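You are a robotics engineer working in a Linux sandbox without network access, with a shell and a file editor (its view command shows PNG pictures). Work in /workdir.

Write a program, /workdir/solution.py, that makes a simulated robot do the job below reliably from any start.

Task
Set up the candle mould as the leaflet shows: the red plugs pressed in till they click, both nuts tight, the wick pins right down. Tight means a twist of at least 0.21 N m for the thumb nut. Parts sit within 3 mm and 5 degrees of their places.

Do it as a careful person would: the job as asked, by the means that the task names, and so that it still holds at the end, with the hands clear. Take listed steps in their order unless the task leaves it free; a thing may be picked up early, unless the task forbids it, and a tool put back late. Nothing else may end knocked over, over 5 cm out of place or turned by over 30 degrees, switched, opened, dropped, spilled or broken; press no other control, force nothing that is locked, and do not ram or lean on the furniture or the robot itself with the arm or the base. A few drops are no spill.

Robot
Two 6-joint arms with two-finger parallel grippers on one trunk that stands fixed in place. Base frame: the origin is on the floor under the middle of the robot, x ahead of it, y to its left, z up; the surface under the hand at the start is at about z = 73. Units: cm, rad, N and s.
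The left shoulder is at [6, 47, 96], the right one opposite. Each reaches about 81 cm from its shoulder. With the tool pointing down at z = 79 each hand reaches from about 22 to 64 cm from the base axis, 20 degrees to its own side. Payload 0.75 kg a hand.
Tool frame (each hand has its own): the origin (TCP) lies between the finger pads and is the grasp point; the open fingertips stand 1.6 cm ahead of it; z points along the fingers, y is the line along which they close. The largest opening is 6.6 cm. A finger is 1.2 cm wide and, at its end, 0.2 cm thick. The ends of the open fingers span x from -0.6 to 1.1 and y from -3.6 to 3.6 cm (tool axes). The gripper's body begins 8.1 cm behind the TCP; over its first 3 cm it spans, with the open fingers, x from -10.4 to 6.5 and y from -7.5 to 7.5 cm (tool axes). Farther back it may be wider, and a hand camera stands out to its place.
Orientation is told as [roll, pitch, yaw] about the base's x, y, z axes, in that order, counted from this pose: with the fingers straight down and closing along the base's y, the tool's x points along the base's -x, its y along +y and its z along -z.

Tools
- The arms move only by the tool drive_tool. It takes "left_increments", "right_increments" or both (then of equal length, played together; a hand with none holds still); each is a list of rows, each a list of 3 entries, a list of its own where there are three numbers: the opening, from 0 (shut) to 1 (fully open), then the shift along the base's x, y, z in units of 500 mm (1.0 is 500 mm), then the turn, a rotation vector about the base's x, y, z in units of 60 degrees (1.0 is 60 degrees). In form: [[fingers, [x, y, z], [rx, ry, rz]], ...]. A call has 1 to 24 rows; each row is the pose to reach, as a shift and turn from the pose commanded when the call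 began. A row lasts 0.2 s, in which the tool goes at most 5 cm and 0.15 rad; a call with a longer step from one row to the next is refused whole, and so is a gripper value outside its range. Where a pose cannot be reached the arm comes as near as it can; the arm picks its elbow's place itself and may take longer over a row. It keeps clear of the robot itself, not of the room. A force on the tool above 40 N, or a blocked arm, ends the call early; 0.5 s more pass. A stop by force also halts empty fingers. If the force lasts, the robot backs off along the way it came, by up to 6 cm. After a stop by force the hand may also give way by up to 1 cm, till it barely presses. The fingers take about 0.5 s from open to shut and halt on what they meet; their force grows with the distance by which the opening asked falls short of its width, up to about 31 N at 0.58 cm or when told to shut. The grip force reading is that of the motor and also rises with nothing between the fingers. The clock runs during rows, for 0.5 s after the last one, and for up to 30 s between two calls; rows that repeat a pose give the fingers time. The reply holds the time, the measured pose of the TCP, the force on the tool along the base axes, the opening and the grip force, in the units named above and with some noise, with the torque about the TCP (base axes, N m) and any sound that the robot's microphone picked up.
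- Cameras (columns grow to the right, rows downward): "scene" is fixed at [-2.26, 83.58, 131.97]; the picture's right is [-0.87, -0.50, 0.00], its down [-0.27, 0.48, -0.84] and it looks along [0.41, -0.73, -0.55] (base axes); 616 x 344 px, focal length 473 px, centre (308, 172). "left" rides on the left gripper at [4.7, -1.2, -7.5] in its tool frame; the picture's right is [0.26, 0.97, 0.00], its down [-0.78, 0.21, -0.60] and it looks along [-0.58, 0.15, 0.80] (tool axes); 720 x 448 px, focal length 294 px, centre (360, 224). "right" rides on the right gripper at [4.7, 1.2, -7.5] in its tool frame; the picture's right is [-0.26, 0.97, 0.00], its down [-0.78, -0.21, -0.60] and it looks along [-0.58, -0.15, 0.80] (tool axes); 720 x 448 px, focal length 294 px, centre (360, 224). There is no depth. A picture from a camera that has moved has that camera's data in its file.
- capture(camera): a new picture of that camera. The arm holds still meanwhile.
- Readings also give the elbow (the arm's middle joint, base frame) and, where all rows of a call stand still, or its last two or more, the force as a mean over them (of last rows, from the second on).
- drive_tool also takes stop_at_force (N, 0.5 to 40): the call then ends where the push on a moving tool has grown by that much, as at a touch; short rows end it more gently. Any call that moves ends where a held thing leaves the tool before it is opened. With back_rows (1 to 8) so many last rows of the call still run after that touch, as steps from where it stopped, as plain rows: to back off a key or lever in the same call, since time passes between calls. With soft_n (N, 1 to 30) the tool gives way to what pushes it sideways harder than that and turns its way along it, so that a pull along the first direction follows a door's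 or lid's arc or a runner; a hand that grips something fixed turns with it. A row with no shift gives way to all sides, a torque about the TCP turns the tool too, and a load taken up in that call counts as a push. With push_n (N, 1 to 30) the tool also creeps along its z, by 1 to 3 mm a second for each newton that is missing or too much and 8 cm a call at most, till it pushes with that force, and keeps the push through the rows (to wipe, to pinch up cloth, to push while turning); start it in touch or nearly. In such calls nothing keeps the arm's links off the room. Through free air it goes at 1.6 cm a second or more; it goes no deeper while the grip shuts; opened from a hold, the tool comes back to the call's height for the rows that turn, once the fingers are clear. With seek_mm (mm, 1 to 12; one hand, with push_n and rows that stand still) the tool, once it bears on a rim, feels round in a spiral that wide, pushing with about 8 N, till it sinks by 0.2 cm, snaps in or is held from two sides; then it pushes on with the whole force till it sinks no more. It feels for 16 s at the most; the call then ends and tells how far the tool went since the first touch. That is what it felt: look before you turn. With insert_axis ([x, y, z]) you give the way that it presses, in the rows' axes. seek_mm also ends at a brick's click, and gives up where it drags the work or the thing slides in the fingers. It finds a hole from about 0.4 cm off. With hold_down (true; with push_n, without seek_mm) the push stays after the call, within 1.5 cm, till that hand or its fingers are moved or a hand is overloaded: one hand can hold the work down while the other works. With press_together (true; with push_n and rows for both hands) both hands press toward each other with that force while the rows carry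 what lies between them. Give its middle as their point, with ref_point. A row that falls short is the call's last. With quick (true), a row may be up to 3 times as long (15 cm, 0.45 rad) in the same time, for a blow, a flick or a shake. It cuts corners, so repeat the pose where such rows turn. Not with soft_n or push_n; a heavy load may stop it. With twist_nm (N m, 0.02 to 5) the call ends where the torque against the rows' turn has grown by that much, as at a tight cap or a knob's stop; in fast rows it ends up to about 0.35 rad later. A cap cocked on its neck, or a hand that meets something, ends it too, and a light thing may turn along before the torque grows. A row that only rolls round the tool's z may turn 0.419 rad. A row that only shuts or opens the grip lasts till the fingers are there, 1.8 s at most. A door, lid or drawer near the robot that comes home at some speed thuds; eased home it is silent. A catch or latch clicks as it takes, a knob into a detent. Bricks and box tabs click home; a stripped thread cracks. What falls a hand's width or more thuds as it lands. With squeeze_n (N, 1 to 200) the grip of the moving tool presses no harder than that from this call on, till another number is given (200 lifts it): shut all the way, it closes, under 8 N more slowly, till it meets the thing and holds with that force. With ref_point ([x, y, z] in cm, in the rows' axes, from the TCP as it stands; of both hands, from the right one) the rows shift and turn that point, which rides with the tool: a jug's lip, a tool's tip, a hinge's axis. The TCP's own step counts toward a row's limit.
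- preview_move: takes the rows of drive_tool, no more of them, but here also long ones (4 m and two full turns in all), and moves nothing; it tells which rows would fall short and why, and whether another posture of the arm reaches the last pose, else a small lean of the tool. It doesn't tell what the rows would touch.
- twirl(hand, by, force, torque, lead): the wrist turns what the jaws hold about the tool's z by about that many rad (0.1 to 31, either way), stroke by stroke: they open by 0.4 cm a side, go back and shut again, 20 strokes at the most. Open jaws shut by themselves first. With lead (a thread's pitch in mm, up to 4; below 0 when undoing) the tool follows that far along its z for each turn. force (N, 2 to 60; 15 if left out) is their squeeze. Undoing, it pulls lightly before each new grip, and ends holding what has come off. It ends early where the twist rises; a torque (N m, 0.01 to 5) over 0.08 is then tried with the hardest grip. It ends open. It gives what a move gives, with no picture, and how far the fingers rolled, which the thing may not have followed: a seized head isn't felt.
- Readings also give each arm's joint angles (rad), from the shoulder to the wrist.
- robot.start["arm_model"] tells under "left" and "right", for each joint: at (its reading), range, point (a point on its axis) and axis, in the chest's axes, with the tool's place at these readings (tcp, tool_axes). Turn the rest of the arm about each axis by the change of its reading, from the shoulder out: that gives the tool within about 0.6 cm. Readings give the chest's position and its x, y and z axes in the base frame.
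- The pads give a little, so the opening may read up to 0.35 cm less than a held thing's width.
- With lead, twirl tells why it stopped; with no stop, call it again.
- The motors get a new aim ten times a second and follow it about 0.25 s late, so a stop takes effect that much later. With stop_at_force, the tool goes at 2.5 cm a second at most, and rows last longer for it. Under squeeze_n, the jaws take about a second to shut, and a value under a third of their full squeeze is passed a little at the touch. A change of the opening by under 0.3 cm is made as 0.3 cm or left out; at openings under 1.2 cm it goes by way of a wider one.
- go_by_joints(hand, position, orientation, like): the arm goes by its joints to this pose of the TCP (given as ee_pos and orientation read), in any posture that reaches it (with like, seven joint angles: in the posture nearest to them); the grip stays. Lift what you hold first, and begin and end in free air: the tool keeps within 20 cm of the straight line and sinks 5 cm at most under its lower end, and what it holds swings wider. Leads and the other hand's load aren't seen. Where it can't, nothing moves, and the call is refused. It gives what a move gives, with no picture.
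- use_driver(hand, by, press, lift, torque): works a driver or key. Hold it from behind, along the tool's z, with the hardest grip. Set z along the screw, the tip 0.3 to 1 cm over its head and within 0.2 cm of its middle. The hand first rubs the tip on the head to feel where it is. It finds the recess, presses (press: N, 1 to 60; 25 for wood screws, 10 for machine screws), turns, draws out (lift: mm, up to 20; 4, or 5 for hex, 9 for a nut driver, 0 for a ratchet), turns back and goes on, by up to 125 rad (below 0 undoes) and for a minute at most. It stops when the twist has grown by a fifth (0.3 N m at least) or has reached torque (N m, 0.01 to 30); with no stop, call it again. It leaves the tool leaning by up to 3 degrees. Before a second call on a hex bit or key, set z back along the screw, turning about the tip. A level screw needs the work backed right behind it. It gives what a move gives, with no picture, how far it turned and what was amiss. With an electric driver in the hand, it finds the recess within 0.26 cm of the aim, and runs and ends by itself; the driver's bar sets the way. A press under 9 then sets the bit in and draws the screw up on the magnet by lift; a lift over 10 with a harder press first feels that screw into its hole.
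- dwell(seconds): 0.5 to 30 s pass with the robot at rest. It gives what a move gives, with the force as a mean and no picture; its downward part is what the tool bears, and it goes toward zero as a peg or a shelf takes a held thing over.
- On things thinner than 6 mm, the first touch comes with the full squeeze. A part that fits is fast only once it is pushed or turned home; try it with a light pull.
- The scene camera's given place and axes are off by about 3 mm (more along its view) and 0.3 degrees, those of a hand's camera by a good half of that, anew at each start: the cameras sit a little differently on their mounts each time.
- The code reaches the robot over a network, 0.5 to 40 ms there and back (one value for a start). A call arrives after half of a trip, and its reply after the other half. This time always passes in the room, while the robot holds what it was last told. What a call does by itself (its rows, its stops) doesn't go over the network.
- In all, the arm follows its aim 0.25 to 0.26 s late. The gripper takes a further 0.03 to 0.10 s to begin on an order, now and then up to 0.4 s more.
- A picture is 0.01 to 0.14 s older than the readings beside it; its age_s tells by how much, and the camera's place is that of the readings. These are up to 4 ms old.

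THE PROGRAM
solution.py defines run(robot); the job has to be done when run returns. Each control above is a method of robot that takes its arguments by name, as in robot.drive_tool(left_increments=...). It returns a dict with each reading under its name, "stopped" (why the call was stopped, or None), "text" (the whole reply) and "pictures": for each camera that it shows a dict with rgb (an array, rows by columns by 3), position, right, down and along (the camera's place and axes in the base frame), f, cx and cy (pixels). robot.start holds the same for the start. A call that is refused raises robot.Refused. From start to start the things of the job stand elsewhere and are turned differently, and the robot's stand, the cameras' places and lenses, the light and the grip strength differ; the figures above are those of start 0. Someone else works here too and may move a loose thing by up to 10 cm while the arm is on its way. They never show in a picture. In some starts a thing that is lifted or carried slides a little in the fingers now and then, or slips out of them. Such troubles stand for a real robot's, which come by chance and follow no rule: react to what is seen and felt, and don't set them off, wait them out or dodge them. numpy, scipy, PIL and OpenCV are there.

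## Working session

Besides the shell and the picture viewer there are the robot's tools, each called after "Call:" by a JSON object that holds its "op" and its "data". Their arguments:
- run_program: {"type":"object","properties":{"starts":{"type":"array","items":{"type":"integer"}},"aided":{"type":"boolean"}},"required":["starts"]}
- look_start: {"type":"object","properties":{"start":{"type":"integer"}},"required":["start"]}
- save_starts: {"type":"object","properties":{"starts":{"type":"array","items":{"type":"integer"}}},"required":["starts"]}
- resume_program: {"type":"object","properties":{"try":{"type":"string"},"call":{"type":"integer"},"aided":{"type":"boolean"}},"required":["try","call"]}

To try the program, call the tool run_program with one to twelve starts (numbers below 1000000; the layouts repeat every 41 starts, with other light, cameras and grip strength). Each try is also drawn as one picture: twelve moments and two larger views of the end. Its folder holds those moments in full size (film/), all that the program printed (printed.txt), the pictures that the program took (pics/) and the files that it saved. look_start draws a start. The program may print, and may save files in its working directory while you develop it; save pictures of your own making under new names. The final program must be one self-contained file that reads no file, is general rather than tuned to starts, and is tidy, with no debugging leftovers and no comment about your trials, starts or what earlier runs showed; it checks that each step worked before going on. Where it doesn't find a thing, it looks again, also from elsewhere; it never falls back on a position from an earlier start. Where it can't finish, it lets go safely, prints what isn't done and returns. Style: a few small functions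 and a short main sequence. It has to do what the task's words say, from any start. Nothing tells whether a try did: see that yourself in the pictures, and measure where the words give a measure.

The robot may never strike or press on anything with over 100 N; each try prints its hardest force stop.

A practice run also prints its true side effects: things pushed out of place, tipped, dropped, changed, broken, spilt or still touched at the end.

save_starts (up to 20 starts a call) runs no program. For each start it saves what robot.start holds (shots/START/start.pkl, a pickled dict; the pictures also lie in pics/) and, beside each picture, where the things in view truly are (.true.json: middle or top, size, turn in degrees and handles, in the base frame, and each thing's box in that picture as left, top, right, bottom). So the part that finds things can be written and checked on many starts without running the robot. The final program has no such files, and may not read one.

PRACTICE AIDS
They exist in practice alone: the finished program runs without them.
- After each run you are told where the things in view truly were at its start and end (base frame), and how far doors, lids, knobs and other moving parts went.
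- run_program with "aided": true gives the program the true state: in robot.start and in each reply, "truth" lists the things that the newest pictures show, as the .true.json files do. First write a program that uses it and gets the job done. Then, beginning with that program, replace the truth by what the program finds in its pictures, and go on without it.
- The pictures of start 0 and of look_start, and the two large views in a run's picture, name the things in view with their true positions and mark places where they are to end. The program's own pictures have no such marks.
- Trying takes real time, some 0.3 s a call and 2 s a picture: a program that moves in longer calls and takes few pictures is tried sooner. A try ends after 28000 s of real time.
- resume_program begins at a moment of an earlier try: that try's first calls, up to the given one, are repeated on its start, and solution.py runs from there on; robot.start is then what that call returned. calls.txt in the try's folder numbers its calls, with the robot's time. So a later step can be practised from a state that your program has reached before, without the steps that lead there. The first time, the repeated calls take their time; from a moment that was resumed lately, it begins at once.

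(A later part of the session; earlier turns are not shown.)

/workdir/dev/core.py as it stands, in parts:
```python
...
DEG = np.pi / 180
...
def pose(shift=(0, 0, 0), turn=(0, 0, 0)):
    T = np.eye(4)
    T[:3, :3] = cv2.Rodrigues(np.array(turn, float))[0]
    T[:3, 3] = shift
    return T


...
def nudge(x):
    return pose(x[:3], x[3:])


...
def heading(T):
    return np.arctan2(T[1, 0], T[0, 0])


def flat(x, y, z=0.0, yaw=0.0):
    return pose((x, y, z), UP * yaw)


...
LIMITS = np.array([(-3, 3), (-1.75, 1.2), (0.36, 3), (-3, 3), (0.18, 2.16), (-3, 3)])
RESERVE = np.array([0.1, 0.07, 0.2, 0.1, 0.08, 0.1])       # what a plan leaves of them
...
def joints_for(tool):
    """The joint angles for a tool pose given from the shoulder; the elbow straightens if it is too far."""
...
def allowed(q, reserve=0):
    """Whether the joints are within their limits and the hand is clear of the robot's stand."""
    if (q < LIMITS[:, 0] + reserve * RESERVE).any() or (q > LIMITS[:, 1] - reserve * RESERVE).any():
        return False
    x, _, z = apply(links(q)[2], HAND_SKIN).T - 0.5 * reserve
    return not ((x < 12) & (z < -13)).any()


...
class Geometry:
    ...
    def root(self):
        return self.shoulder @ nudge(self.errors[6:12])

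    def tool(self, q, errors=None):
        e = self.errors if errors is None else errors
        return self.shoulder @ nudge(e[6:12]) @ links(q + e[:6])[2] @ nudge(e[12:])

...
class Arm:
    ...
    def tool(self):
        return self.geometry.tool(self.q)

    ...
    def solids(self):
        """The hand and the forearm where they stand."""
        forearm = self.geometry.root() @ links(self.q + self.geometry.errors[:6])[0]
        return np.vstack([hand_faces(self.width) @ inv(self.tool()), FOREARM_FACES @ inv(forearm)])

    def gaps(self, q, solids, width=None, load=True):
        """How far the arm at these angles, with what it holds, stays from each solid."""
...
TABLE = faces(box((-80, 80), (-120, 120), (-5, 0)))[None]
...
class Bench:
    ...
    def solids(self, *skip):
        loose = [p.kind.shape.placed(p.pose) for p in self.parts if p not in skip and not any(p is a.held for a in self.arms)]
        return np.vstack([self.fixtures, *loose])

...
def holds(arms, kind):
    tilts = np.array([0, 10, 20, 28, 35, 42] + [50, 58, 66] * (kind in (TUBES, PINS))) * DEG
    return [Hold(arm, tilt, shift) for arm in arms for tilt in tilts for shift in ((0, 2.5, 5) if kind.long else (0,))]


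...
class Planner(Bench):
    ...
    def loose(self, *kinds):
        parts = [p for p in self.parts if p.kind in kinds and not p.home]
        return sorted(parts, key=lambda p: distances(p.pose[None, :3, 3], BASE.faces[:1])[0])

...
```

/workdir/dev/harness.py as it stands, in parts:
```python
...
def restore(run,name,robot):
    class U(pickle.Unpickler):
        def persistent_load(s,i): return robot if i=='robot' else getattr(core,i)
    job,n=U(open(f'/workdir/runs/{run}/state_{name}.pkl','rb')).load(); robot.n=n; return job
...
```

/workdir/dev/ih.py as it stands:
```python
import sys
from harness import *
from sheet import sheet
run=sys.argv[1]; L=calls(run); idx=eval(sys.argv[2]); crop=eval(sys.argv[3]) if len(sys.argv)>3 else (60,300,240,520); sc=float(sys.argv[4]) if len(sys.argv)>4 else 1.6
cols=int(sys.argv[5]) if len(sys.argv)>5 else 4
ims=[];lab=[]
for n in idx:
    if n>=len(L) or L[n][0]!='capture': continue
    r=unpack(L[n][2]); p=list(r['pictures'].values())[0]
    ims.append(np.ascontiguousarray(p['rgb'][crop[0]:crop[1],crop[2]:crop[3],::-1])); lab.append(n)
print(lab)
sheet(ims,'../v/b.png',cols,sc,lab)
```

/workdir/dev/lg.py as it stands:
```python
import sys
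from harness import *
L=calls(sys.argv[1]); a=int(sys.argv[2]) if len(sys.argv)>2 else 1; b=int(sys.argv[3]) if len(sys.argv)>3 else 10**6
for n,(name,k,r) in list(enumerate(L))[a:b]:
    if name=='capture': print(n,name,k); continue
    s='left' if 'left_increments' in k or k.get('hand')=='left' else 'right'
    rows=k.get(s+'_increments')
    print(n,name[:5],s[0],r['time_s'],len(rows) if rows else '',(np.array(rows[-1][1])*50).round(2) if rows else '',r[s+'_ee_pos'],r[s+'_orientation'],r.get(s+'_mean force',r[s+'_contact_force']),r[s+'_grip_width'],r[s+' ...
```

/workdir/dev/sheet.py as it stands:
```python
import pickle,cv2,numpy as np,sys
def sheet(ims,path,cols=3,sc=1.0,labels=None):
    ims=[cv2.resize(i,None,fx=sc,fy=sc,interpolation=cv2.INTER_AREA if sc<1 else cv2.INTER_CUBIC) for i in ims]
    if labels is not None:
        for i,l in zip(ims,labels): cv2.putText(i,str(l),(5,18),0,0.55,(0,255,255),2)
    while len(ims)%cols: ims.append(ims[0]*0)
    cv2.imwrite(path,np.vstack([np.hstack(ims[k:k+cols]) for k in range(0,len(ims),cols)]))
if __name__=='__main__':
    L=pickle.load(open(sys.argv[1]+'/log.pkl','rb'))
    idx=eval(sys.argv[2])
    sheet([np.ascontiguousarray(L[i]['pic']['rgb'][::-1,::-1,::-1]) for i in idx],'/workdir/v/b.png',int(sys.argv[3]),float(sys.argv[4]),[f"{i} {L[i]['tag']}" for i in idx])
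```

```bash
cd /workdir/runs; sed -n '/checkpoint explored/,$p' 018_start1/log.txt | cut -c1-170
```

```text
== checkpoint explored call 55 t 92.9 {'cpu': (0, 5), 'go_by_joints': (2, 2), 'drive_tool': (29, 122), 'capture': (24, 32)}
  pick plug [-8.1 15.3  0. ] right tilt 28 0 hd 56 moved [ 0.03 -0.01 -0.03] 0.91 61 to [ 0.  -7.5  1.2] hd -26 cost 0.8 t 121.9
       settle [0.9]
    width 2.59 8.6 off [0.31 0.02 0.19]
    in hand [-1.2 -0.1  1.5] [ 0.1 -0.   0. ] 0.95 52 base 0.77 44 [-0.  -0.   0.1]
         true-est [ 1.  -0.9 -1.7] -78.0 0
       settle [0.9]
      probe [-0.04  0.01  1.48] [-0.2 -0.2 -0.1] [-4.1, -2.2, 4.2] 2.81 
      down [-0.03  0.04  1.47] [-0.1 -0.2 -0.1] [-4.3, -2.0, 5.7] 2.81 
      22 [-0.01  0.01  1.2 ] [-0.1 -0.1 -0.3] [-2.0, -2.5, 27.3] 2.81  snap
    check [-0.5 -0.   0.2] [-0.   0.8  0. ] 0.85 44
         true-est [0. 0. 0.] -77.0 0
  pick plug [-18.8  20.7   0. ] right tilt 20 0 hd 66 moved [ 0.    0.   -0.02] 0.89 64 to [ 0.  -2.5  1.2] hd -10 cost 0.6 t 150.7
       settle [0.7]
    width 2.52 8.5 off [0.35 0.21 0.27]
    in hand [ 0.5 -0.1  0.8] [0.3 0.4 0. ] 0.88 49 base 0.77 57 [-0.2  0.1 -0. ]
         true-est [ 0.4  0.  -0.7] -176.0 0
       settle [1.0]
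      probe [0.08 0.07 1.87] [ 0.3 -0.5 -0.2] [-3.2, -1.5, 5.8] 2.59 
    in hand [-0.6  0.1  0.7] [ 0.1 -0.4 -0. ] 0.88 52 base 0.71 58 [ 0.1 -0.1 -0.4]
         true-est [ 0.7 -0.4 -0.8] -176.0 1
       settle [1.3]
      probe [-0.02  0.07  1.45] [0.1 0.  0.2] [-2.1, -1.2, 3.8] 2.77 
      down [-0.    0.07  1.45] [ 0.  -0.1  0. ] [-2.8, -1.8, 5.0] 2.77 
      22 [-0.04 -0.01  1.12] [-0.  -0.1  0. ] [-0.2, -0.8, 25.0] 2.77  snap
    check [-0.5 -0.1  0.3] [0.2 0.6 0. ] 0.91 46
         true-est [0. 0. 0.] -175.0 0
  pick plug [-2.5 28.2  0. ] left tilt 10 0 hd -34 moved [ 0.    0.05 -0.03] 0.89 69 to [-12.  10.   0.] hd -55 cost 0.0 t 192.8
       settle [0.4]
    width 2.65 8.9 off [-0.12 -0.09  0.13]
    in hand [-0.3  0.1 -0. ] [-0.2 -0.4  0. ] 0.92 46 base 0.97 29 [-0.1 -0.1 -0.2]
         true-est [-0.5  0.6  0.8] 92.0 0
       settle [0.9]
    check [-1.2 -1.  -0.7] [0.2 0.3 0. ] 0.86 69
         true-est [-2.  1.  0.] 96.0 0
  pick plug [-12.  10.   0.] right tilt 10 0 hd 56 moved [-0.07  0.2  -0.  ] 0.85 68 to [0.  2.5 1.2] hd 42 cost 0.0 t 223.7
       settle [1.4]
    width 2.63 8.3 off [-0.13  0.05  0.14]
    in hand [-0.4 -0.2  1.6] [-0.2 -0.3  0. ] 0.9 48 base 0.69 33 [0.2 0.  0.6]
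         true-est [ 0.4  0.8 -1.9] 84.0 0
       settle [2.3, 1.0]
      probe [0.03 0.05 1.94] [-0.1 -0.2 -0.2] [-3.4, -3.9, 7.3] 2.77 
    in hand [0.1 0.  0.1] [ 0.1 -0.2 -0. ] 0.9 48 base 0.63 33 [-0.2 -0.3  0.1]
         true-est [ 1.1  0.4 -1.8] 84.0 0
       settle [1.8, 0.2]
      probe [-0.03 -0.    1.5 ] [ 0.2 -0.2 -0.1] [-1.9, -0.3, 4.5] 2.77 
      down [-0.03 -0.01  1.5 ] [ 0.1 -0.2 -0.1] [-2.8, -2.8, 4.1] 2.77 
      22 [-0.   -0.04  1.3 ] [ 0.1  0.3 -0.1] [-4.8, -3.2, 29.0] 2.77  snap
    check [-0.6 -0.   0.7] [ 0.1  0.3 -0. ] 0.9 52
         true-est [0. 0. 0.] 84.0 0
  pick plug [-15.   28.3   0.1] left tilt 0 0 hd -44 moved [-0.    0.03 -0.02] 0.88 69 to [-12.  10.   0.] hd -43 cost 0.1 t 266.1
       settle [1.6, 1.3]
    width 2.68 8.2 off [-0.06  0.08 -0.04]
    in hand [ 1.   0.1 -0.3] [-0.2 -0.6  0. ] 0.82 50 base 1.0 12 [-0.  0.  0.]
         true-est [-0.2  1.  -0.1] -77.0 0
       settle [1.6]
    check [-1.7 -0.1 -0.2] [ 0.1  0.2 -0. ] 0.88 69
         true-est [-1.  1.  0.] -73.0 0
  pick plug [-12.  10.   0.] right tilt 28 0 hd 56 moved [-0.    0.15 -0.  ] 0.91 60 to [0.  7.5 1.2] hd 45 cost 0.5 t 300.2
       settle [1.6, 2.5, 1.0]
    width 2.56 9.0 off [0.18 0.01 0.23]
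    in hand [ 0.8 -0.1  0.4] [0.2 0.4 0. ] 0.88 49 base 0.57 34 [-0. -0.  0.]
         true-est [-0.3  0.3 -0.4] -81.0 0
       settle [1.3]
      probe [ 0.01 -0.02  1.38] [-0.2  0.1  0.1] [-1.6, -0.7, 1.0] 2.81 
      down [ 0.01 -0.01  1.36] [-0.2  0.1  0.1] [-2.6, -2.8, 1.8] 2.81 
      22 [ 0.01 -0.01  1.15] [-0.1 -0.  -0.1] [-3.6, -4.2, 28.3] 2.83  snap
    check [-0.6  0.1  0.2] [ 0.3  0.6 -0. ] 0.93 44
         true-est [0. 0. 0.] -81.0 0
== checkpoint plug call 178 t 328.2 {'cpu': (0, 63), 'go_by_joints': (2, 2), 'drive_tool': (132, 617), 'capture': (44, 60)}
  pick tube [5.7 4.9 0. ] right tilt 28 0 hd 40 moved [-0.01 -0.02  0.  ] 0.99 89 to [0.  7.5 2.6] hd 45 cost 0.2 t 331.5
       settle [1.8, 0.8]
    width 3.29 33.2 off [ 0.2  -0.01  0.24]
    in hand [ 0.1 -0.1 -0.2] [ 0.1 -0.2 -0. ] 0.99 78 base 0.82 32 [0.3 0.2 0.5]
         true-est [-0.5 -0.5 -0.5] 178.0 0
       settle [1.3, 1.5, 1.0]
      probe [-0.04 -0.    2.81] [-0.2  0.3 -0.1] [-0.2, -0.1, 1.0] 3.29 
      down [-0.01  0.04  2.65] [-0.2  0.3 -0.1] [-0.6, -1.2, 3.5] 3.29 
      0.4 [0.08 0.14 2.64] [-0.2 -0.2 -0.1] [-1.0, 0.0, 11.4] 3.29 
      1 [0.07 0.14 2.63] [-0.1 -0.3 -0.2] [-0.9, -1.7, 15.1] 3.29 
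    check [0.2 0.2 0.3] [ 0.1 -0.3 -0. ] 0.99 84
         true-est [0.  0.  0.2] 178.0 0
  pick tube [ -0.9 -23.1  -0. ] right tilt 10 0 hd 18 moved [0.01 0.01 0.01] 0.95 96 to [0.  2.5 2.6] hd 54 cost 0.1 t 364.2
       settle [0.3]
    width 3.35 33.3 off [-0.02 -0.02  0.06]
    in hand [-0.3 -0.2  0.4] [ 0.  -0.3 -0. ] 0.99 87 base 0.78 24 [-0.  0.  0.]
         true-est [ 0.1  0.1 -0.5] 60.0 0
       settle [1.3, 0.8]
      probe [-0.   -0.08  2.99] [-0.1 -0.1  0.1] [0.4, 0.1, 0.8] 3.35 
      down [-0.04 -0.1   2.66] [-0.   0.1  0.1] [-3.9, -2.9, 1.8] 3.35 
      0.4 [-0.03 -0.1   2.65] [-0.   0.2  0.1] [-3.5, -2.9, 7.9] 3.35 
      1 [-0.03 -0.1   2.64] [ 0.1  0.2 -0. ] [-2.8, -2.2, 15.3] 3.35 
    check [-0.2 -0.1  0.6] [ 0.1 -0.4 -0. ] 0.98 84
         true-est [0.  0.  0.2] 61.0 0
  pick tube [-15.7 -26.4  -0. ] right tilt 10 0 hd 21 moved [0.03 0.01 0.04] 0.93 96 to [ 0.  -2.5  2.6] hd 50 cost 0.3 t 398.4
       settle [1.2]
    width 3.37 32.8 off [-0.04  0.08  0.19]
    in hand [ 0.1 -0.1  0.5] [ 0.1 -0.3 -0. ] 1.0 87 base 0.72 25 [ 0. -0.  0.]
         true-est [-0.3  0.4 -0.8] 22.0 0
       settle [0.9]
      probe [-0.   -0.03  2.78] [-0.3  0.3  0. ] [-0.9, -0.7, -0.1] 3.37 
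      down [ 0.02 -0.04  2.68] [-0.3  0.2  0. ] [-0.8, -1.3, 4.6] 3.37 
      0.4 [ 0.06 -0.01  2.67] [-0.2 -0.  -0.1] [-1.0, -1.0, 10.9] 3.37 
      1 [ 0.02 -0.06  2.66] [-0.   0.1 -0.2] [-2.1, -0.9, 15.8] 3.37 
    check [ 0.3 -0.5  0.3] [-0.  -0.3 -0. ] 0.98 84
         true-est [0.  0.  0.2] 22.0 0
  pick tube [ -6.4 -31.6  -0. ] right tilt 0 0 hd 8 moved [ 0.01 -0.01  0.02] 0.97 95 to [ 0.  -7.5  2.6] hd 58 cost 0.2 t 429.4
       settle [0.5]
    width 3.35 33.3 off [-0.06  0.07  0.01]
    in hand [-0.5 -0.2  0.4] [ 0.1 -0.2 -0. ] 0.97 87 base 0.85 52 [-0.2  0.4  0.1]
         true-est [-0.2 -0.5 -0.3] -175.0 0
       settle [3.4, 1.8, 0.8]
      probe [0.01 0.   3.09] [-0.3 -0.2 -0.4] [1.8, 0.1, 0.2] 3.35 
      down [0.04 0.03 2.78] [-0.2 -0.2 -0.3] [-0.1, -0.4, 0.3] 3.35 
      0.4 [-0.01  0.01  2.66] [-0.2 -0.1 -0.1] [-1.0, 0.0, 5.0] 3.35 
      1 [0.03 0.   2.64] [-0.1 -0.1 -0.2] [-0.4, -0.9, 14.3] 3.35 
    check [0.1 0.6 0.8] [ 0.  -0.2 -0. ] 0.96 84
         true-est [0.  0.  0.2] -175.0 0
== checkpoint tube call 260 t 459.7 {'cpu': (0, 68), 'go_by_joints': (2, 2), 'drive_tool': (202, 926), 'capture': (56, 77)}
  pick pan [-17.9   0.8   0. ] right tilt 10 0 hd 6 moved [ 0.01 -0.05  0.01] 0.9 86 to [ 0.   0.  11.1] hd 0 cost 0.1 t 463.9
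       settle [0.5]
    width 5.17 32.7 off [0.02 0.02 0.07]
    in hand [0.3 0.3 0.1] [ 0.1 -0.  -0. ] 0.88 77 base 0.37 39 [-0. -0.  0.]
         true-est [-0.  -0.1  0.3] -89.0 0
       settle [2.5, 1.3, 1.5, 1.6, 1.0, 1.1]
      probe [ 0.02 -0.09 14.46] [ 0.1  0.2 -0.2] [0.7, 0.1, -0.1] 5.17 
      down [ 0.09  0.05 11.23] [ 0.3 -0.  -0.2] [0.4, -0.8, 0.0] 5.17 
      0.4 [ 0.04 -0.04 11.1 ] [ 0.1  0.1 -0.1] [-1.1, -0.4, 2.6] 5.17 
      1 [ 0.07 -0.04 11.09] [ 0.1  0.  -0.1] [-0.3, 0.0, 7.9] 5.17 
    check [ 0.3 -0.6 -0.6] [0.5 0.3 0.1] 1.0 78
         true-est [ 0.   0.  -0.3] -90.0 0
== checkpoint pan call 283 t 499.6 {'cpu': (0, 70), 'go_by_joints': (2, 2), 'drive_tool': (222, 1028), 'capture': (59, 82)}
  pick bar [-10.1  -9.8   0. ] right tilt 42 2.5 hd 5 moved [-0.04 -0.08  0.02] 0.65 99 to [ 0.   0.  12.5] hd 0 cost 0.7 t 506.5
       settle [0.9]
    width 1.93 32.7 off [-1.65  0.16  1.95]
    in hand [0.3 0.4 0.2] [ 0.  -0.5  0. ] 0.63 65 base 0.08 6 [ 0. -0.  0.]
         true-est [ 0.2 -0.2 -0.6] -90.0 1
       settle [1.4, 0.8, 0.8, 0.6]
      probe [-0.03 -0.07 14.42] [-0.1 -0.1 -0.5] [0.0, 0.3, 1.6] 1.93 
      down [ 0.15  0.07 12.88] [ 0.  -0.1 -0.4] [-4.6, -5.0, 6.5] 1.93 
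      0.4 [ 0.13  0.07 12.87] [ 0.3 -0.1 -0.3] [-2.5, -4.3, 8.4] 1.93 
      1 [ 0.13  0.06 12.81] [ 0.3 -0.1 -0.4] [-2.2, -2.5, 9.5] 1.93 
    check [ 0.5 -0.2  4.9] [ 1.9 -0.6 -0.1] 0.49 91
         true-est [1.  0.  4.7] -90.0 2
== checkpoint bar call 305 t 536.4 {'cpu': (0, 71), 'go_by_joints': (2, 2), 'drive_tool': (241, 1122), 'capture': (62, 86)}
```

```bash
cd /workdir/runs; sed -n '/checkpoint tube/,$p' 018_start12/log.txt | cut -c1-170; echo; tail -42 018_start19/log.txt | cut -c1-150; echo; tail -16 018_start0/log.txt | cut -c1-250; for s in 2 3; do echo; grep -v "^     " 018_start$s/log.txt | grep -v "width\|in hand\|check \|plug" | cut -c1-150; done
```

```text
== checkpoint tube call 297 t 573.6 {'cpu': (0, 70), 'go_by_joints': (2, 2), 'drive_tool': (234, 1159), 'capture': (61, 88)}
  pick pan [-18.5  -8.3  -0. ] right tilt 35 0 hd -174 moved [-0.    0.02 -0.04] 0.95 83 to [ 0.   0.  11.1] hd 0 cost 0.7 t 580.0
       settle [0.5]
    width 5.15 33.0 off [ 0.15 -0.03  0.3 ]
    in hand [ 0.5 -0.2  0.4] [-0.1 -0.2 -0.2] 0.99 79 base 0.24 23 [ 0. -0.  0.]
         true-est [-0.1 -0.5  0.4] 90.0 0
       settle [2.7, 2.3, 2.3, 0.7]
      probe [ 0.05  0.07 14.71] [ 0.1 -0.2 -0.3] [1.0, 0.2, -0.6] 5.15 
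      down [-0.05  0.01 11.34] [ 0.1 -0.2 -0.2] [-1.6, -1.1, -1.0] 5.15 
      0.4 [-0.07 -0.07 11.13] [-0.1 -0.  -0.1] [-0.3, -0.1, 1.4] 5.15 
      1 [-0.04 -0.06 11.12] [ 0.1 -0.1 -0.2] [-2.4, -0.6, 2.2] 5.15 
    check [-0.7 -0.4 -1.1] [0.  0.2 0.1] 0.94 81
         true-est [-1.  -1.  -0.3] 90.0 0
== checkpoint pan call 320 t 617.4 {'cpu': (0, 72), 'go_by_joints': (2, 2), 'drive_tool': (254, 1258), 'capture': (64, 93)}
  pick bar [-10.  -6.   0.] right tilt 42 5 hd 0 moved [0.01 0.25 0.01] 0.78 110 to [ 0.   0.  12.5] hd 0 cost 1.2 t 622.6
       settle [0.5]
    width 1.88 33.2 off [-3.42  0.18  3.58]
    in hand [-0.  1.  1.] [ 0.1 -0.5  0. ] 0.6 58 base 0.11 2 [-0. -0.  0.]
         true-est [-0.3 -0.1  0.2] 90.0 0
       settle [1.0, 3.9, 0.9, 0.9, 1.5, 0.9]
      probe [ 0.08 -0.   14.63] [-0.  -0.1 -0.2] [-0.3, 0.7, 0.5] 1.88 
      down [ 0.12  0.1  13.08] [ 0.4 -0.2 -0.1] [-1.7, -2.0, 3.8] 1.88 
      0.4 [ 0.09  0.09 12.8 ] [ 0.5 -0.3 -0. ] [-2.7, -1.5, 5.1] 1.88 
      1 [ 0.11  0.09 12.72] [ 0.5 -0.2 -0. ] [-3.4, -0.6, 6.5] 1.88 
    check [ 0.5 -0.1  0.3] [-0.1 -0.7 -0. ] 0.48 97
         true-est [ 1.   1.  -0.3] 90.0 0
== checkpoint bar call 343 t 657.0 {'cpu': (0, 73), 'go_by_joints': (2, 2), 'drive_tool': (274, 1345), 'capture': (67, 97)}

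    in hand [ 1.8  0.2 -2.5] [ 0.3 -1.4 -0. ] 0.42 71 base 0.49 11 [0. 0. 0.]
         true-est [  0.5   1.  -14.5] -107.0 1
       settle [1.3, 1.3, 1.5, 2.0, 2.2, 2.3]
      probe [0.33 0.45 4.13] [-0.  -1.3  0.1] [-0.7, -1.6, 7.7] 3.29 
    in hand [ 0.7 -0.3 -0.8] [-0.2 -0.4 -0. ] 0.39 72 base 0.62 12 [-0. -0.  0.]
         true-est [ -0.2   0.1 -14.4] -107.0 1
       settle [2.1, 0.8]
      probe [0.28 0.37 4.11] [ 0.1 -1.1  0.2] [-1.4, -2.7, 9.1] 3.29 
    in hand [ 1.1 -0.5 -0.2] [-0.2 -0.6 -0. ] 0.39 72 base 0.62 13 [-0. -0.  0.]
         true-est [  0.    0.8 -14.8] -107.0 1
       settle [1.1, 2.2, 1.1]
      probe [0.32 0.39 4.08] [ 0.  -1.2  0.3] [-2.3, -5.2, 9.9] 3.29 
    in hand [ 2.1 -0.3 -2. ] [-0.1 -1.3 -0. ] 0.43 71 base 0.71 14 [-0. -0.  0.]
         true-est [  0.5   1.1 -13.8] -108.0 0
       settle [1.3, 2.6, 1.3, 1.6, 1.1]
      probe [0.14 0.32 4.03] [ 0.2 -1.  -0.1] [-0.7, -1.5, 9.1] 3.29 
    in hand [ 2.5 -0.8 -1.7] [-0.5 -1.4 -0. ] 0.49 73 base 0.78 15 [-0. -0.  0.]
         true-est [  1.3   1.4 -13.6] -107.0 1
       settle [0.9]
      probe [0.16 0.32 3.99] [ 0.1 -0.6 -0.1] [-1.7, -3.7, 9.1] 3.29 
    in hand [ 0.7 -1.1  1. ] [-0.9  0.2  0. ] 0.4 73 base 0.56 13 [-0. -0.  0.]
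         true-est [  0.5   0.7 -13.3] -108.0 0
       settle [0.8]
      probe [0.16 0.24 3.99] [ 0.3 -0.9 -0.1] [-2.5, -4.2, 10.1] 3.29 
    in hand [ 2.5 -0.4 -1.7] [-0.  -1.2 -0. ] 0.43 71 base 0.76 15 [-0. -0.  0.]
         true-est [  0.4   2.  -13.3] -107.0 1
       settle [2.2, 2.9, 0.9]
      probe [0.4  0.53 4.03] [-0.  -0.9  0.1] [-2.1, -3.8, 9.8] 3.29 
    in hand [ 2.  -0.3 -1.7] [ 0. -1. -0.] 0.46 71 base 0.62 14 [-0. -0.  0.]
         true-est [  0.8   0.9 -12.9] -107.0 0
       settle [2.1, 0.8]
      probe [0.04 0.05 3.94] [-0.  -0.7  0.1] [-1.2, -1.3, 9.6] 3.29 
    in hand [ 2.9 -0.7  0.9] [-0.4 -1.5 -0. ] 0.39 73 base 0.61 14 [-0. -0.  0.]
         true-est [  1.1   2.3 -12.9] -107.0 1
       settle [2.1, 2.1, 2.6, 2.4, 1.8, 1.9]
      probe [0.18 0.16 3.96] [-0.  -0.7  0.2] [-1.8, -4.0, 9.4] 3.29 
    in hand [ 2.9 -0.1 -1.5] [ 0.1 -1.5 -0. ] 0.43 72 base 0.64 15 [-0.  0.  0.]
         true-est [  1.2   2.  -13. ] -107.0 1
       settle [3.4, 2.8, 2.6, 2.3, 1.9, 2.3]
      probe [0.21 0.42 3.97] [ 0.2 -1.2 -0.2] [-1.7, -2.4, 9.2] 3.29 
TROUBLE a tube does not go into its place
== checkpoint trouble call 248 t 443.5 {'cpu': (0, 59), 'go_by_joints': (2, 2), 'drive_tool': (193, 902), 'capture': (53, 71)}

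  pick plug [-20.   21.3   0. ] left tilt 0 0 hd -34 moved [-0.01  0.05 -0.01] 0.89 68 to [0.  2.5 1.2] hd -26 cost 0.7 t 187.0
       settle [0.7]
    width 2.72 10.3 off [ 0.01 -0.09  0.02]
    in hand [0.1 0.1 0.6] [-0.1 -0.1  0. ] 0.86 53 base 0.74 62 [-0.   0.1  0.1]
         true-est [ 0.1  0.2 -1.3] -93.0 0
       settle [1.8, 1.0]
      probe [ 0.09 -0.01  1.93] [ 0.1 -0.   0.1] [-2.2, 1.0, 6.7] 2.83 
    in hand [-0.1  0.1  0. ] [ 0.   0.3 -0. ] 0.82 53 base 0.7 60 [ 0.  -0.1 -0.2]
         true-est [ 0.6  0.  -1. ] -93.0 0
       settle [1.3]
      probe [-0.07  0.01  1.43] [ 0.   0.1 -0.1] [-1.6, 1.6, 3.8] 2.83 
      down [-0.04 -0.01  1.43] [ 0.   0.1 -0.1] [-4.0, 2.3, 3.7] 2.83 
      22 [-0.01 -0.04  1.25] [ 0.   0.2 -0.1] [-3.5, 3.1, 27.6] 2.83  snap
    STOP ["left joints allow a turn about the tool's z of: [3.142, -2.793]", 'stopped in row 3 (left hand): the held thing left the tool; the commanded pose is now the measured one']
TROUBLE stopped in row 3 (left hand): the held thing left the tool; the commanded pose is now the measured one
== checkpoint trouble call 116 t 222.0 {'cpu': (0, 43), 'go_by_joints': (3, 3), 'drive_tool': (80, 378), 'capture': (33, 44)}

left tips [ 0.06 -0.08 -0.  ] 0.9 base [45.14 -3.54 -1.03  0.08 -0.02 -0.09] 0.97 174
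right tips [ 0.02  0.18 -0.29] 0.98 base [ 0.66  0.11  0.89  0.03 -0.04  0.1 ] 0.96 159
leaflet [13.45 10.26 -0.    0.    0.    0.  ] 0.98 block [  7.99 -24.48   0.06   0.    -0.     0.  ] 0.84
  found tube [ -8.79 -27.99] 0.83 812
  found tube [  1.32 -28.57] 0.82 994
  found tube [ 6.39 -8.28] 0.79 1558
  found tube [  0.47 -37.38] 0.76 658
  found pan [-15.84  -5.44] 0.9 1003
  found bar [-7.78 -7.33] 0.81 1815
  found nut [ 4.1  26.95] 0.84 775
  found nut [ 8.07 19.77] 0.83 815
  found pin [  8.   -22.81] 0.92 312
  found pin [  7.98 -19.41] 0.91 325
  found pin [  8.   -26.24] 0.89 309
  found pin [  8.02 -29.62] 0.87 277
== checkpoint explored call 55 t 90.2 {'cpu': (0, 5), 'go_by_joints': (2, 2), 'drive_tool': (29, 117), 'capture': (24, 32)}
  pick tube [ 6.4 -8.3  0. ] right tilt 35 0 hd 121 moved [ 0.   -0.01  0.01] 0.99 90 to [0.  7.5 2.6] hd 52 cost 1.3 t 357.4
  pick tube [ -8.8 -28.    0. ] right tilt 10 0 hd 26 moved [ 0.02 -0.02 -0.02] 0.94 96 to [0.  2.5 2.6] hd 49 cost 0.2 t 387.1
  pick tube [  1.3 -28.6   0. ] right tilt 10 0 hd 19 moved [-0.    0.01  0.03] 0.93 96 to [ 0.  -2.5  2.6] hd 46 cost 0.1 t 420.2
  pick tube [  0.5 -37.4   0. ] right tilt 0 0 hd 7 moved [0.03 0.01 0.  ] 0.94 96 to [ 0.  -7.5  2.6] hd 54 cost 0.2 t 450.5
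== checkpoint tube call 266 t 481.8 {'cpu': (0, 62), 'go_by_joints': (2, 2), 'drive_tool': (207, 1006), 'capture': (57, 79)}
  pick pan [-15.8  -5.4  -0. ] right tilt 10 0 hd 175 moved [-0.07 -0.01 -0.01] 1.0 86 to [ 0.   0.  11.1] hd 0 cost 0.0 t 489.8
== checkpoint pan call 290 t 525.9 {'cpu': (0, 65), 'go_by_joints': (2, 2), 'drive_tool': (228, 1114), 'capture': (60, 83)}
  pick bar [-7.8 -7.3  0. ] right tilt 35 5 hd -4 moved [-0.53  0.27  0.05] 0.34 97 to [ 0.   0.  12.5] hd 0 cost 1.0 t 532.5
  found bar [-7.86  1.67] 0.84 336
TROUBLE no way to bring a bar to its place
== checkpoint trouble call 301 t 546.1 {'cpu': (0, 65), 'go_by_joints': (2, 2), 'drive_tool': (235, 1149), 'capture': (64, 90)}

left tips [-0.11  0.15 -0.14] 0.9 base [39.53 -6.2   0.28 -0.02 -0.01 -0.03] 0.92 148
right tips [-0.11  0.18 -0.04] 0.95 base [ 1.76  1.32  0.31 -0.03 -0.04  0.08] 0.9 158
leaflet [12.12  7.88  0.01  0.    0.    0.01] 0.95 block [  7.96 -24.48   0.07   0.    -0.     0.  ] 0.78
  found tube [  5.6  -13.49] 0.85 1285
  found tube [ -8.2  -23.16] 0.8 909
  found tube [  2.96 -34.91] 0.8 843
  found tube [ -7.09 -32.06] 0.79 683
  found pan [-14.97   0.96] 0.9 1061
  found bar [-5.98 -4.32] 0.67 1820
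  found nut [ 5.34 12.58] 0.88 740
  found nut [ 7.36 20.37] 0.83 760
  found pin [  8.01 -22.81] 0.93 288
  found pin [  8.05 -26.23] 0.92 299
  found pin [  8.04 -29.63] 0.92 276
  found pin [  7.96 -19.41] 0.89 309
== checkpoint explored call 54 t 91.4 {'cpu': (0, 5), 'go_by_joints': (2, 3), 'drive_tool': (28, 124), 'capture': (24, 33)}
  pick tube [  5.6 -13.5   0. ] right tilt 10 0 hd 108 moved [-0.02 -0.01 -0.  ] 0.95 96 to [0.  7.5 2.6] hd 56 cost 0.9 t 277.0
  pick tube [ -8.2 -23.2   0. ] right tilt 10 0 hd 36 moved [-0.04 -0.03 -0.02] 0.96 96 to [0.  2.5 2.6] hd 53 cost 0.1 t 308.9
  pick tube [ -7.1 -32.1   0. ] right tilt 0 0 hd 20 moved [-0.04 -0.01 -0.  ] 0.95 96 to [ 0.  -2.5  2.6] hd 61 cost 0.1 t 341.8
  pick tube [  3.  -34.9   0. ] right tilt 0 0 hd 11 moved [-0.08 -0.02  0.01] 0.95 96 to [ 0.  -7.5  2.6] hd 57 cost 0.1 t 374.7
== checkpoint tube call 217 t 401.4 {'cpu': (0, 69), 'go_by_joints': (2, 3), 'drive_tool': (166, 825), 'capture': (49, 69)}
  pick bar [-6.  -4.3  0. ] right tilt 42 5 hd -5 moved [-0.06 -0.05  0.  ] 0.71 110 to [ -8. -22.   0.] hd 0 cost 2.5 t 409.4
TROUBLE no way to bring a pan to its place
== checkpoint trouble call 232 t 429.3 {'cpu': (0, 71), 'go_by_joints': (2, 3), 'drive_tool': (178, 887), 'capture': (52, 74)}
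```

```bash
cd /workdir/dev; python3 lg.py 018_start1 288 | cut -c1-150; python3 ih.py 018_start1 "range(276,306)" "(0,448,0,720)" 0.9 2
```

```text
288 drive r 510.6 8 [ 0.22 -0.31 -0.71] [40.41, -22.82, 74.9] [0.027, -0.732, 1.625] [-2.0, 0.7, 1.7] 2.95 0.1 {} []
289 drive r 511.5 1 [0. 0. 0.] [40.49, -22.86, 74.89] [0.026, -0.73, 1.623] [-1.42, -0.66, 2.3] 1.93 32.7 {'squeeze_n': 30} []
290 drive r 512.9 4 [-0.25  0.08  2.  ] [40.28, -22.88, 76.25] [0.032, -0.729, 1.619] [1.1, 0.5, -2.1] 1.93 32.8 {} []
291 drive r 517.0 17 [ 9.39  9.86 14.56] [49.88, -13.16, 90.91] [0.04, -0.719, 1.517] [-2.6, -1.7, 0.2] 1.93 32.9 {} []
292 capture {'camera': 'right'}
293 drive r 518.2 3 [ 0.41 -0.16  0.23] [50.04, -13.08, 90.96] [0.038, -0.721, 1.518] [-2.9, -1.2, 0.5] 1.93 32.9 {} []
294 drive r 520.1 7 [-0.23 -0.13 -1.15] [50.15, -13.11, 90.56] [0.035, -0.726, 1.526] [0.4, 0.0, 1.2] 1.93 33.1 {} []
295 drive r 522.5 8 [-0.04  0.02 -0.16] [50.14, -13.11, 90.23] [0.032, -0.726, 1.525] [0.5, 0.8, -0.1] 1.93 33.1 {} []
296 drive r 524.6 8 [-0.02  0.01  0.04] [50.1, -13.12, 90.23] [0.035, -0.723, 1.522] [-0.9, -0.5, 1.0] 1.93 32.8 {} []
297 drive r 526.8 8 [-0.    0.01  0.03] [50.09, -13.07, 90.23] [0.031, -0.726, 1.524] [0.0, 0.7, -0.4] 1.93 33.1 {} []
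298 drive r 528.3 5 [-0.14  0.19 -1.01] [50.04, -13.15, 89.26] [0.033, -0.723, 1.515] [0.0, 0.3, 1.6] 1.93 32.9 {} []
299 drive r 529.6 4 [ 0.01  0.01 -1.98] [50.22, -13.01, 87.71] [0.033, -0.726, 1.517] [-4.6, -5.0, 6.5] 1.93 33.7 {} []
300 drive r 530.7 3 [-0.06 -0.07 -0.25] [50.21, -13.02, 87.69] [0.033, -0.731, 1.518] [-2.5, -4.3, 8.4] 1.93 33.6 {} []
301 drive r 531.8 3 [-0.09 -0.1  -0.38] [50.2, -13.03, 87.63] [0.033, -0.731, 1.517] [-2.2, -2.5, 9.5] 1.93 33.1 {} []
302 drive r 532.9 3 [0.16 0.17 0.63] [50.19, -13.03, 87.6] [0.033, -0.735, 1.517] [0.9, -1.7, 6.7] 1.93 33.2 {} []
303 drive r 534.7 1 [0. 0. 0.] [50.16, -13.07, 87.6] [0.033, -0.733, 1.519] [-0.42, -0.55, 0.79] 3.02 0.1 {} []
304 drive r 536.4 6 [ 0.15 -3.57  5.12] [50.16, -16.24, 91.22] [0.04, -0.731, 1.515] [2.6, 2.7, -1.3] 3.02 0.0 {} []
305 capture {'camera': 'right'}
[283, 286, 292, 305]
```

View /workdir/v/b.png

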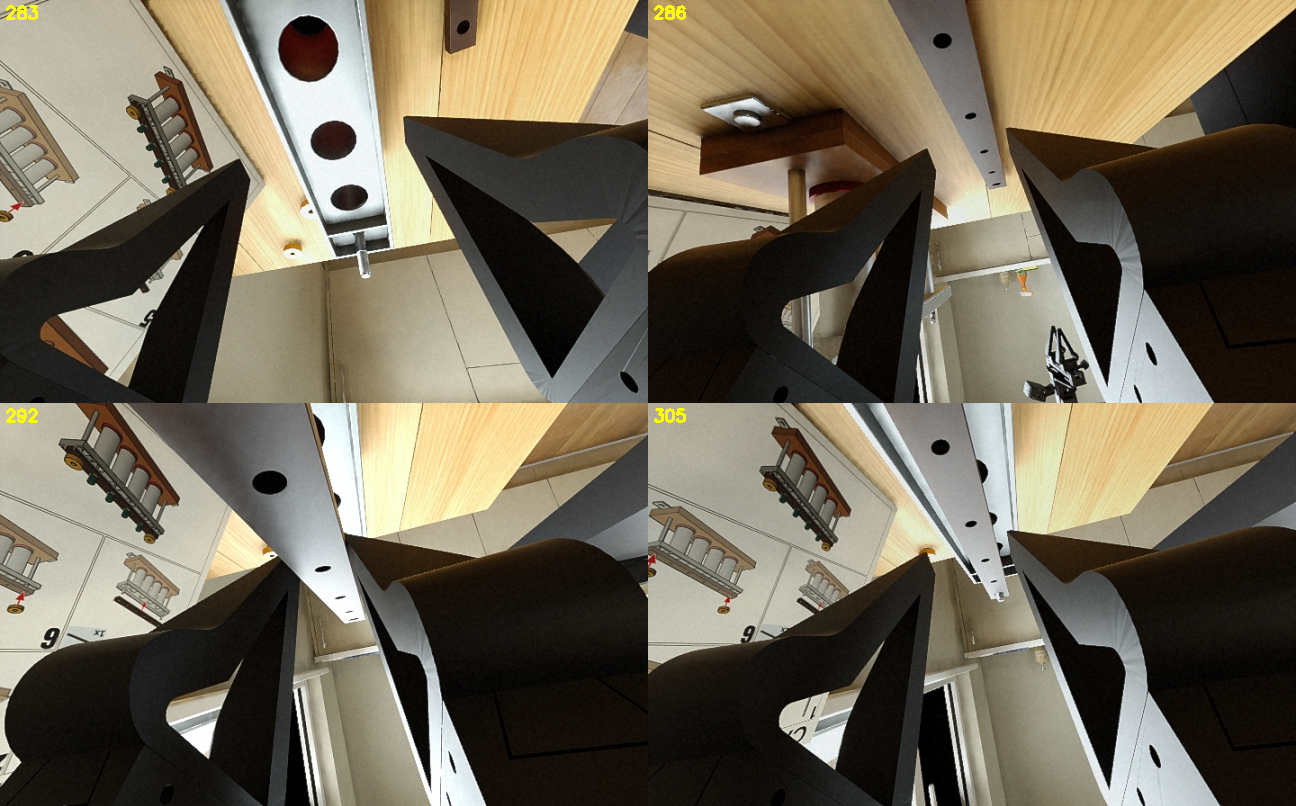

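```bash
cd /workdir/dev; grep -n -A8 "pick tube" ../runs/018_start19/log.txt | tail -12 | cut -c1-170; python3 lg.py 018_start19 160 180 | cut -c1-150; cat > pl2.py <<'E'
from harness import *
from core import *
import sys
class R: pass
j=restore(sys.argv[1],'trouble',R())
for p in j.parts:
    if not p.home: print(p.kind.name,p.pose[:3,3],round(heading(p.pose)/DEG),p.waiting)
k=getattr(core,sys.argv[2]); p=j.loose(k)[0]
for h in holds(j.arms,k):
  for half in (0,np.pi):
    T=flat(*p.pose[:3,3],heading(p.pose)+half); tool=T@h.tool(k); a=h.arm; g=a.geometry
    q=joints_for(inv(g.root())@tool@inv(nudge(g.errors[12:])))-g.errors[:6]
    lim=((q<LIMITS[:,0]+RESERVE)|(q>LIMITS[:,1]-RESERVE))
    if not lim.any(): print(a.side,round(h.tilt/DEG),h.shift,round(half),q,allowed(q,1),a.gaps(q,np.vstack([TABLE,j.solids(p)]),k.span,False).min().round(2))
E
python3 pl2.py 018_start3 PANS;  python3 pl2.py 018_start2 BARS
```

```text
81-      down [-0.03 -0.01  2.65] [ 0.  -0.1 -0.1] [-0.1, -1.5, 0.8] 3.38 
82-      0.4 [-0.02 -0.    2.64] [ 0.  -0.1 -0.1] [-0.9, 0.3, 8.3] 3.38 
--
86:  pick tube [  0.7 -20.9   0. ] right tilt 42 0 hd 7 moved [ 0.04 -0.03 -0.01] 0.89 76 to [0.  2.5 2.6] hd 57 cost 1.0 t 318.8
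87-       settle [0.5]
88-    width 3.34 28.0 off [ 0.28 -0.02  0.25]
89-    in hand [ 1.8  0.2 -2.5] [ 0.3 -1.4 -0. ] 0.42 71 base 0.49 11 [0. 0. 0.]
90-         true-est [  0.5   1.  -14.5] -107.0 1
91-       settle [1.3, 1.3, 1.5, 2.0, 2.2, 2.3]
92-      probe [0.33 0.45 4.13] [-0.  -1.3  0.1] [-0.7, -1.6, 7.7] 3.29 
93-    in hand [ 0.7 -0.3 -0.8] [-0.2 -0.4 -0. ] 0.39 72 base 0.62 12 [-0. -0.  0.]
94-         true-est [ -0.2   0.1 -14.4] -107.0 1
160 drive l 304.0 5 [-0.29  0.2  -0.84] [45.63, 17.35, 83.48] [0.029, 0.021, -0.86] [-0.6, 1.0, 16.6] 3.38 27.7 {} []
161 drive l 305.1 3 [ 0.48 -0.33  1.4 ] [45.61, 17.34, 83.48] [0.029, 0.023, -0.86] [-0.8, -0.7, 4.6] 3.38 27.9 {} []
162 drive l 306.8 1 [0. 0. 0.] [45.61, 17.33, 83.48] [0.029, 0.023, -0.86] [-0.1, -0.24, 0.16] 4.38 0.2 {} []
163 drive l 308.4 5 [ 0.33 -0.29  6.62] [45.57, 17.31, 88.33] [0.029, 0.028, -0.857] [0.4, 0.8, -1.1] 4.38 0.1 {} []
164 capture {'camera': 'left'}
165 drive l 313.9 21 [-17.12  26.08  13.86] [29.06, 42.85, 104.04] [0.0, -0.002, -0.204] [2.6, -0.3, 1.2] 4.38 0.1 {} []
166 drive r 318.8 21 [ 12.3   32.76 -18.76] [41.25, -10.57, 85.15] [0.012, -0.745, 0.138] [-0.3, 0.5, 1.6] 4.39 0.1 {} []
167 capture {'camera': 'right'}
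168 drive r 320.8 7 [ 3.87  0.58 -2.56] [44.58, -10.09, 82.18] [0.016, -0.746, 0.136] [-1.2, -1.8, 1.2] 4.39 0.0 {} []
169 drive r 322.9 8 [-0.64 -0.04 -1.16] [44.65, -10.1, 81.47] [0.018, -0.74, 0.131] [0.8, 1.0, 1.5] 4.39 0.1 {} []
170 drive r 323.8 1 [0. 0. 0.] [44.64, -10.05, 81.45] [0.014, -0.744, 0.14] [0.2, 0.0, 1.83] 3.34 28.0 {'squeeze_n': 30} []
171 drive r 325.2 4 [0.64 0.36 3.18] [44.64, -10.02, 82.9] [0.017, -0.744, 0.134] [0.3, 0.5, -1.3] 3.29 27.7 {} []
172 drive r 330.5 22 [-1.29 21.23  9.77] [44.07, 11.45, 93.79] [-0.024, -0.752, 1.014] [0.3, 0.5, 0.0] 3.29 28.1 {} []
173 drive r 331.8 4 [ 0.74  1.19 -6.7 ] [44.51, 12.48, 86.33] [-0.021, -0.751, 1.014] [-4.0, -3.7, 0.7] 3.29 28.1 {} []
174 capture {'camera': 'right'}
175 drive r 333.1 3 [-0.15 -0.24 -0.81] [44.46, 12.5, 86.07] [-0.021, -0.752, 1.017] [1.0, -0.4, 1.1] 3.29 28.6 {} []
176 drive r 335.0 7 [-0.29  0.2  -0.7 ] [44.4, 12.52, 85.71] [-0.023, -0.761, 1.023] [-2.6, -3.6, 2.8] 3.29 27.6 {} []
177 drive r 337.1 8 [-0.04  0.04 -0.13] [44.41, 12.6, 85.68] [-0.023, -0.76, 1.024] [-0.2, -2.2, 3.4] 3.29 28.4 {} []
178 drive r 339.3 8 [-0.03 -0.01 -0.07] [44.43, 12.57, 85.7] [-0.028, -0.758, 1.023] [-0.8, -1.0, 2.6] 3.29 27.9 {} []
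179 drive r 341.4 8 [-0.03  0.   -0.05] [44.45, 12.65, 85.72] [-0.024, -0.761, 1.021] [0.0, -0.8, 3.1] 3.29 28.2 {} []
pan [-14.97   0.96  -0.01] 1 False
bar [ -8. -22.   0.] 0 True
nut [ 5.34 12.58  0.04] 0 False
nut [ 7.36 20.37  0.02] 0 False
pin [  8.01 -22.81   0.54] 0 False
pin [  8.05 -26.23   0.53] 0 False
pin [  8.04 -29.63   0.53] 0 False
pin [  7.96 -19.41   0.54] 0 False
left 0 0 0 [-1.22  0.94  1.14 -0.    1.04 -2.79] False 0.24
left 0 0 3 [-1.22  0.97  1.08 -0.01  1.07  0.35] False 0.24
left 0 2.5 0 [-1.23  1.03  0.95 -0.    1.13 -2.81] False 0.24
left 0 2.5 3 [-1.2   0.89  1.24 -0.01  0.98  0.36] False 0.24
left 0 5 3 [-1.19  0.82  1.39 -0.01  0.91  0.38] False 0.24
left 10 0 0 [-1.24  1.08  0.84  0.05  1.35 -2.83] False 0.24
left 10 0 3 [-1.2   0.85  1.32 -0.09  0.78  0.42] False 0.24
left 10 2.5 3 [-1.18  0.79  1.45 -0.1   0.71  0.45] False 0.24
left 10 5 3 [-1.16  0.73  1.58 -0.11  0.64  0.48] False 0.24
left 20 0 3 [-1.17  0.78  1.51 -0.25  0.51  0.58] False 0.24
left 20 2.5 3 [-1.15  0.72  1.63 -0.29  0.45  0.64] False 0.24
left 20 5 3 [-1.13  0.67  1.74 -0.34  0.4   0.72] False 0.24
left 28 0 3 [-1.15  0.74  1.64 -0.55  0.32  0.89] False 0.24
left 28 2.5 3 [-1.13  0.69  1.75 -0.67  0.28  1.04] False 0.24
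left 42 0 3 [-1.11  0.73  1.81 -1.88  0.27  2.24] False 0.24
left 42 2.5 3 [-1.08  0.69  1.91 -2.02  0.3   2.41] False 0.24
left 42 5 3 [-1.05  0.65  2.   -2.11  0.34  2.54] False 0.24
right 0 0 0 [ 1.17  0.75  1.53 -0.05  0.86 -0.47] False 0.24
right 0 0 3 [ 1.16  0.73  1.57 -0.05  0.84  2.66] False 0.24
right 0 2.5 0 [ 1.14  0.69  1.65 -0.05  0.8  -0.49] False 0.24
right 0 2.5 3 [ 1.18  0.79  1.45 -0.05  0.9   2.69] False 0.24
right 0 5 0 [ 1.12  0.64  1.75 -0.05  0.75 -0.52] False 0.24
right 0 5 3 [ 1.2   0.85  1.32 -0.05  0.97  2.7 ] False 0.24
right 10 0 0 [ 1.13  0.67  1.7   0.09  0.62 -0.61] False 0.24
right 10 0 3 [ 1.19  0.82  1.39 -0.12  1.1   2.74] False 0.24
right 10 2.5 0 [ 1.1   0.62  1.8   0.11  0.57 -0.66] False 0.24
right 10 2.5 3 [ 1.21  0.89  1.24 -0.12  1.17  2.75] False 0.24
right 10 5 0 [ 1.07  0.57  1.9   0.13  0.52 -0.71] False 0.24
right 10 5 3 [ 1.23  0.97  1.08 -0.11  1.26  2.76] False 0.24
right 20 0 0 [ 1.09  0.62  1.85  0.39  0.4  -0.92] False 0.24
right 20 0 3 [ 1.22  0.94  1.17 -0.18  1.36  2.77] False 0.24
right 20 2.5 0 [ 1.06  0.58  1.94  0.46  0.36 -1.03] False 0.24
right 20 2.5 3 [ 1.24  1.03  0.99 -0.17  1.45  2.77] False 0.24
right 20 5 0 [ 1.02  0.54  2.03  0.55  0.33 -1.15] False 0.24
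right 28 0 0 [ 1.06  0.6   1.95  0.92  0.29 -1.48] False 0.24
right 28 0 3 [ 1.24  1.06  0.97 -0.22  1.58  2.78] False 0.24
right 28 2.5 0 [ 1.02  0.56  2.04  1.07  0.28 -1.66] False 0.24
right 28 5 0 [ 0.98  0.53  2.12  1.21  0.28 -1.84] False 0.24
right 35 0 0 [ 1.02  0.6   2.02  1.55  0.31 -2.12] False 0.24
right 35 2.5 0 [ 0.98  0.57  2.11  1.65  0.33 -2.27] False 0.24
right 35 5 0 [ 0.94  0.54  2.18  1.73  0.36 -2.4 ] False 0.24
right 42 0 0 [ 0.99  0.62  2.08  1.95  0.43 -2.55] False 0.24
right 42 2.5 0 [ 0.95  0.59  2.16  1.99  0.46 -2.64] False 0.24
right 42 5 0 [ 0.9   0.57  2.24  2.01  0.5  -2.72] False 0.24
nut [ 4.1  26.95  0.05] 0 False
nut [ 8.07 19.77  0.02] 0 False
pin [  8.   -22.81   0.54] 0 False
pin [  7.98 -19.41   0.55] 0 False
pin [  8.   -26.24   0.54] 0 False
pin [  8.02 -29.62   0.53] 0 False
bar [-7.86  1.67  0.02] 176 False
left 0 2.5 0 [-0.98  1.1   0.79  0.    1.27  0.78] True -1.84
left 0 5 0 [-0.96  1.01  0.98  0.    1.17  0.81] True -1.84
left 10 0 0 [-0.97  1.06  0.89 -0.12  1.09  0.85] True -1.84
left 10 2.5 0 [-0.94  0.98  1.06 -0.13  1.    0.89] True -2.02
left 10 5 0 [-0.91  0.91  1.2  -0.15  0.94  0.93] True -1.89
left 20 0 0 [-0.93  0.96  1.12 -0.31  0.84  1.02] True -1.68
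left 20 2.5 0 [-0.9   0.9   1.25 -0.34  0.79  1.09] True -1.74
left 20 5 0 [-0.86  0.84  1.36 -0.38  0.74  1.16] True -1.69
left 28 0 0 [-0.89  0.92  1.26 -0.54  0.7   1.25] True -1.93
left 28 2.5 0 [-0.86  0.86  1.37 -0.59  0.66  1.34] True -1.64
left 28 5 0 [-0.82  0.82  1.47 -0.64  0.64  1.43] True -1.22
left 35 0 0 [-0.86  0.9   1.35 -0.81  0.62  1.52] True -2.09
left 35 2.5 0 [-0.83  0.85  1.45 -0.88  0.6   1.63] True -1.79
left 35 5 0 [-0.79  0.81  1.54 -0.94  0.6   1.73] True -0.8
left 42 0 0 [-0.83  0.89  1.43 -1.13  0.6   1.84] True -2.12
left 42 2.5 0 [-0.79  0.85  1.52 -1.19  0.6   1.95] True -1.82
left 42 5 0 [-0.75  0.81  1.6  -1.24  0.61  2.05] True -0.64
right 0 0 0 [ 0.97  0.91  1.19 -0.04  1.01  2.64] True -1.84
right 0 0 3 [ 0.98  0.94  1.13 -0.04  1.04 -0.5 ] True -1.84
right 0 2.5 0 [ 0.99  0.99  1.03 -0.04  1.09  2.66] True -1.84
right 0 2.5 3 [ 0.95  0.87  1.28 -0.04  0.97 -0.52] True -1.49
right 0 5 0 [ 1.02  1.08  0.84 -0.04  1.19  2.68] True -1.84
right 0 5 3 [ 0.93  0.81  1.41 -0.04  0.9  -0.55] True -1.54
right 10 0 0 [ 1.    1.03  0.94 -0.13  1.29  2.7 ] True -1.84
right 10 0 3 [ 0.94  0.84  1.34  0.09  0.79 -0.62] True -1.41
right 10 2.5 3 [ 0.91  0.78  1.46  0.1   0.73 -0.66] True -1.46
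right 10 5 3 [ 0.88  0.73  1.57  0.12  0.68 -0.71] True -1.34
right 20 0 3 [ 0.9   0.77  1.51  0.32  0.57 -0.85] True -1.62
right 20 2.5 3 [ 0.87  0.72  1.62  0.36  0.52 -0.93] True -1.45
right 20 5 3 [ 0.83  0.68  1.72  0.41  0.49 -1.01] True -1.23
right 28 0 3 [ 0.86  0.75  1.63  0.65  0.44 -1.19] True -1.62
right 28 2.5 3 [ 0.83  0.7   1.72  0.73  0.41 -1.31] True -1.22
right 28 5 3 [ 0.79  0.66  1.81  0.81  0.4  -1.43] True -1.24
right 35 0 3 [ 0.83  0.74  1.71  1.06  0.39 -1.61] True -1.62
right 35 2.5 3 [ 0.8   0.7   1.8   1.16  0.39 -1.75] True -1.26
right 35 5 3 [ 0.76  0.66  1.88  1.25  0.4  -1.88] True -1.24
right 42 0 3 [ 0.8   0.74  1.77  1.49  0.42 -2.06] True -1.45
right 42 2.5 3 [ 0.76  0.71  1.86  1.55  0.45 -2.17] True -1.23
right 42 5 3 [ 0.72  0.68  1.93  1.6   0.47 -2.27] True -1.15
```

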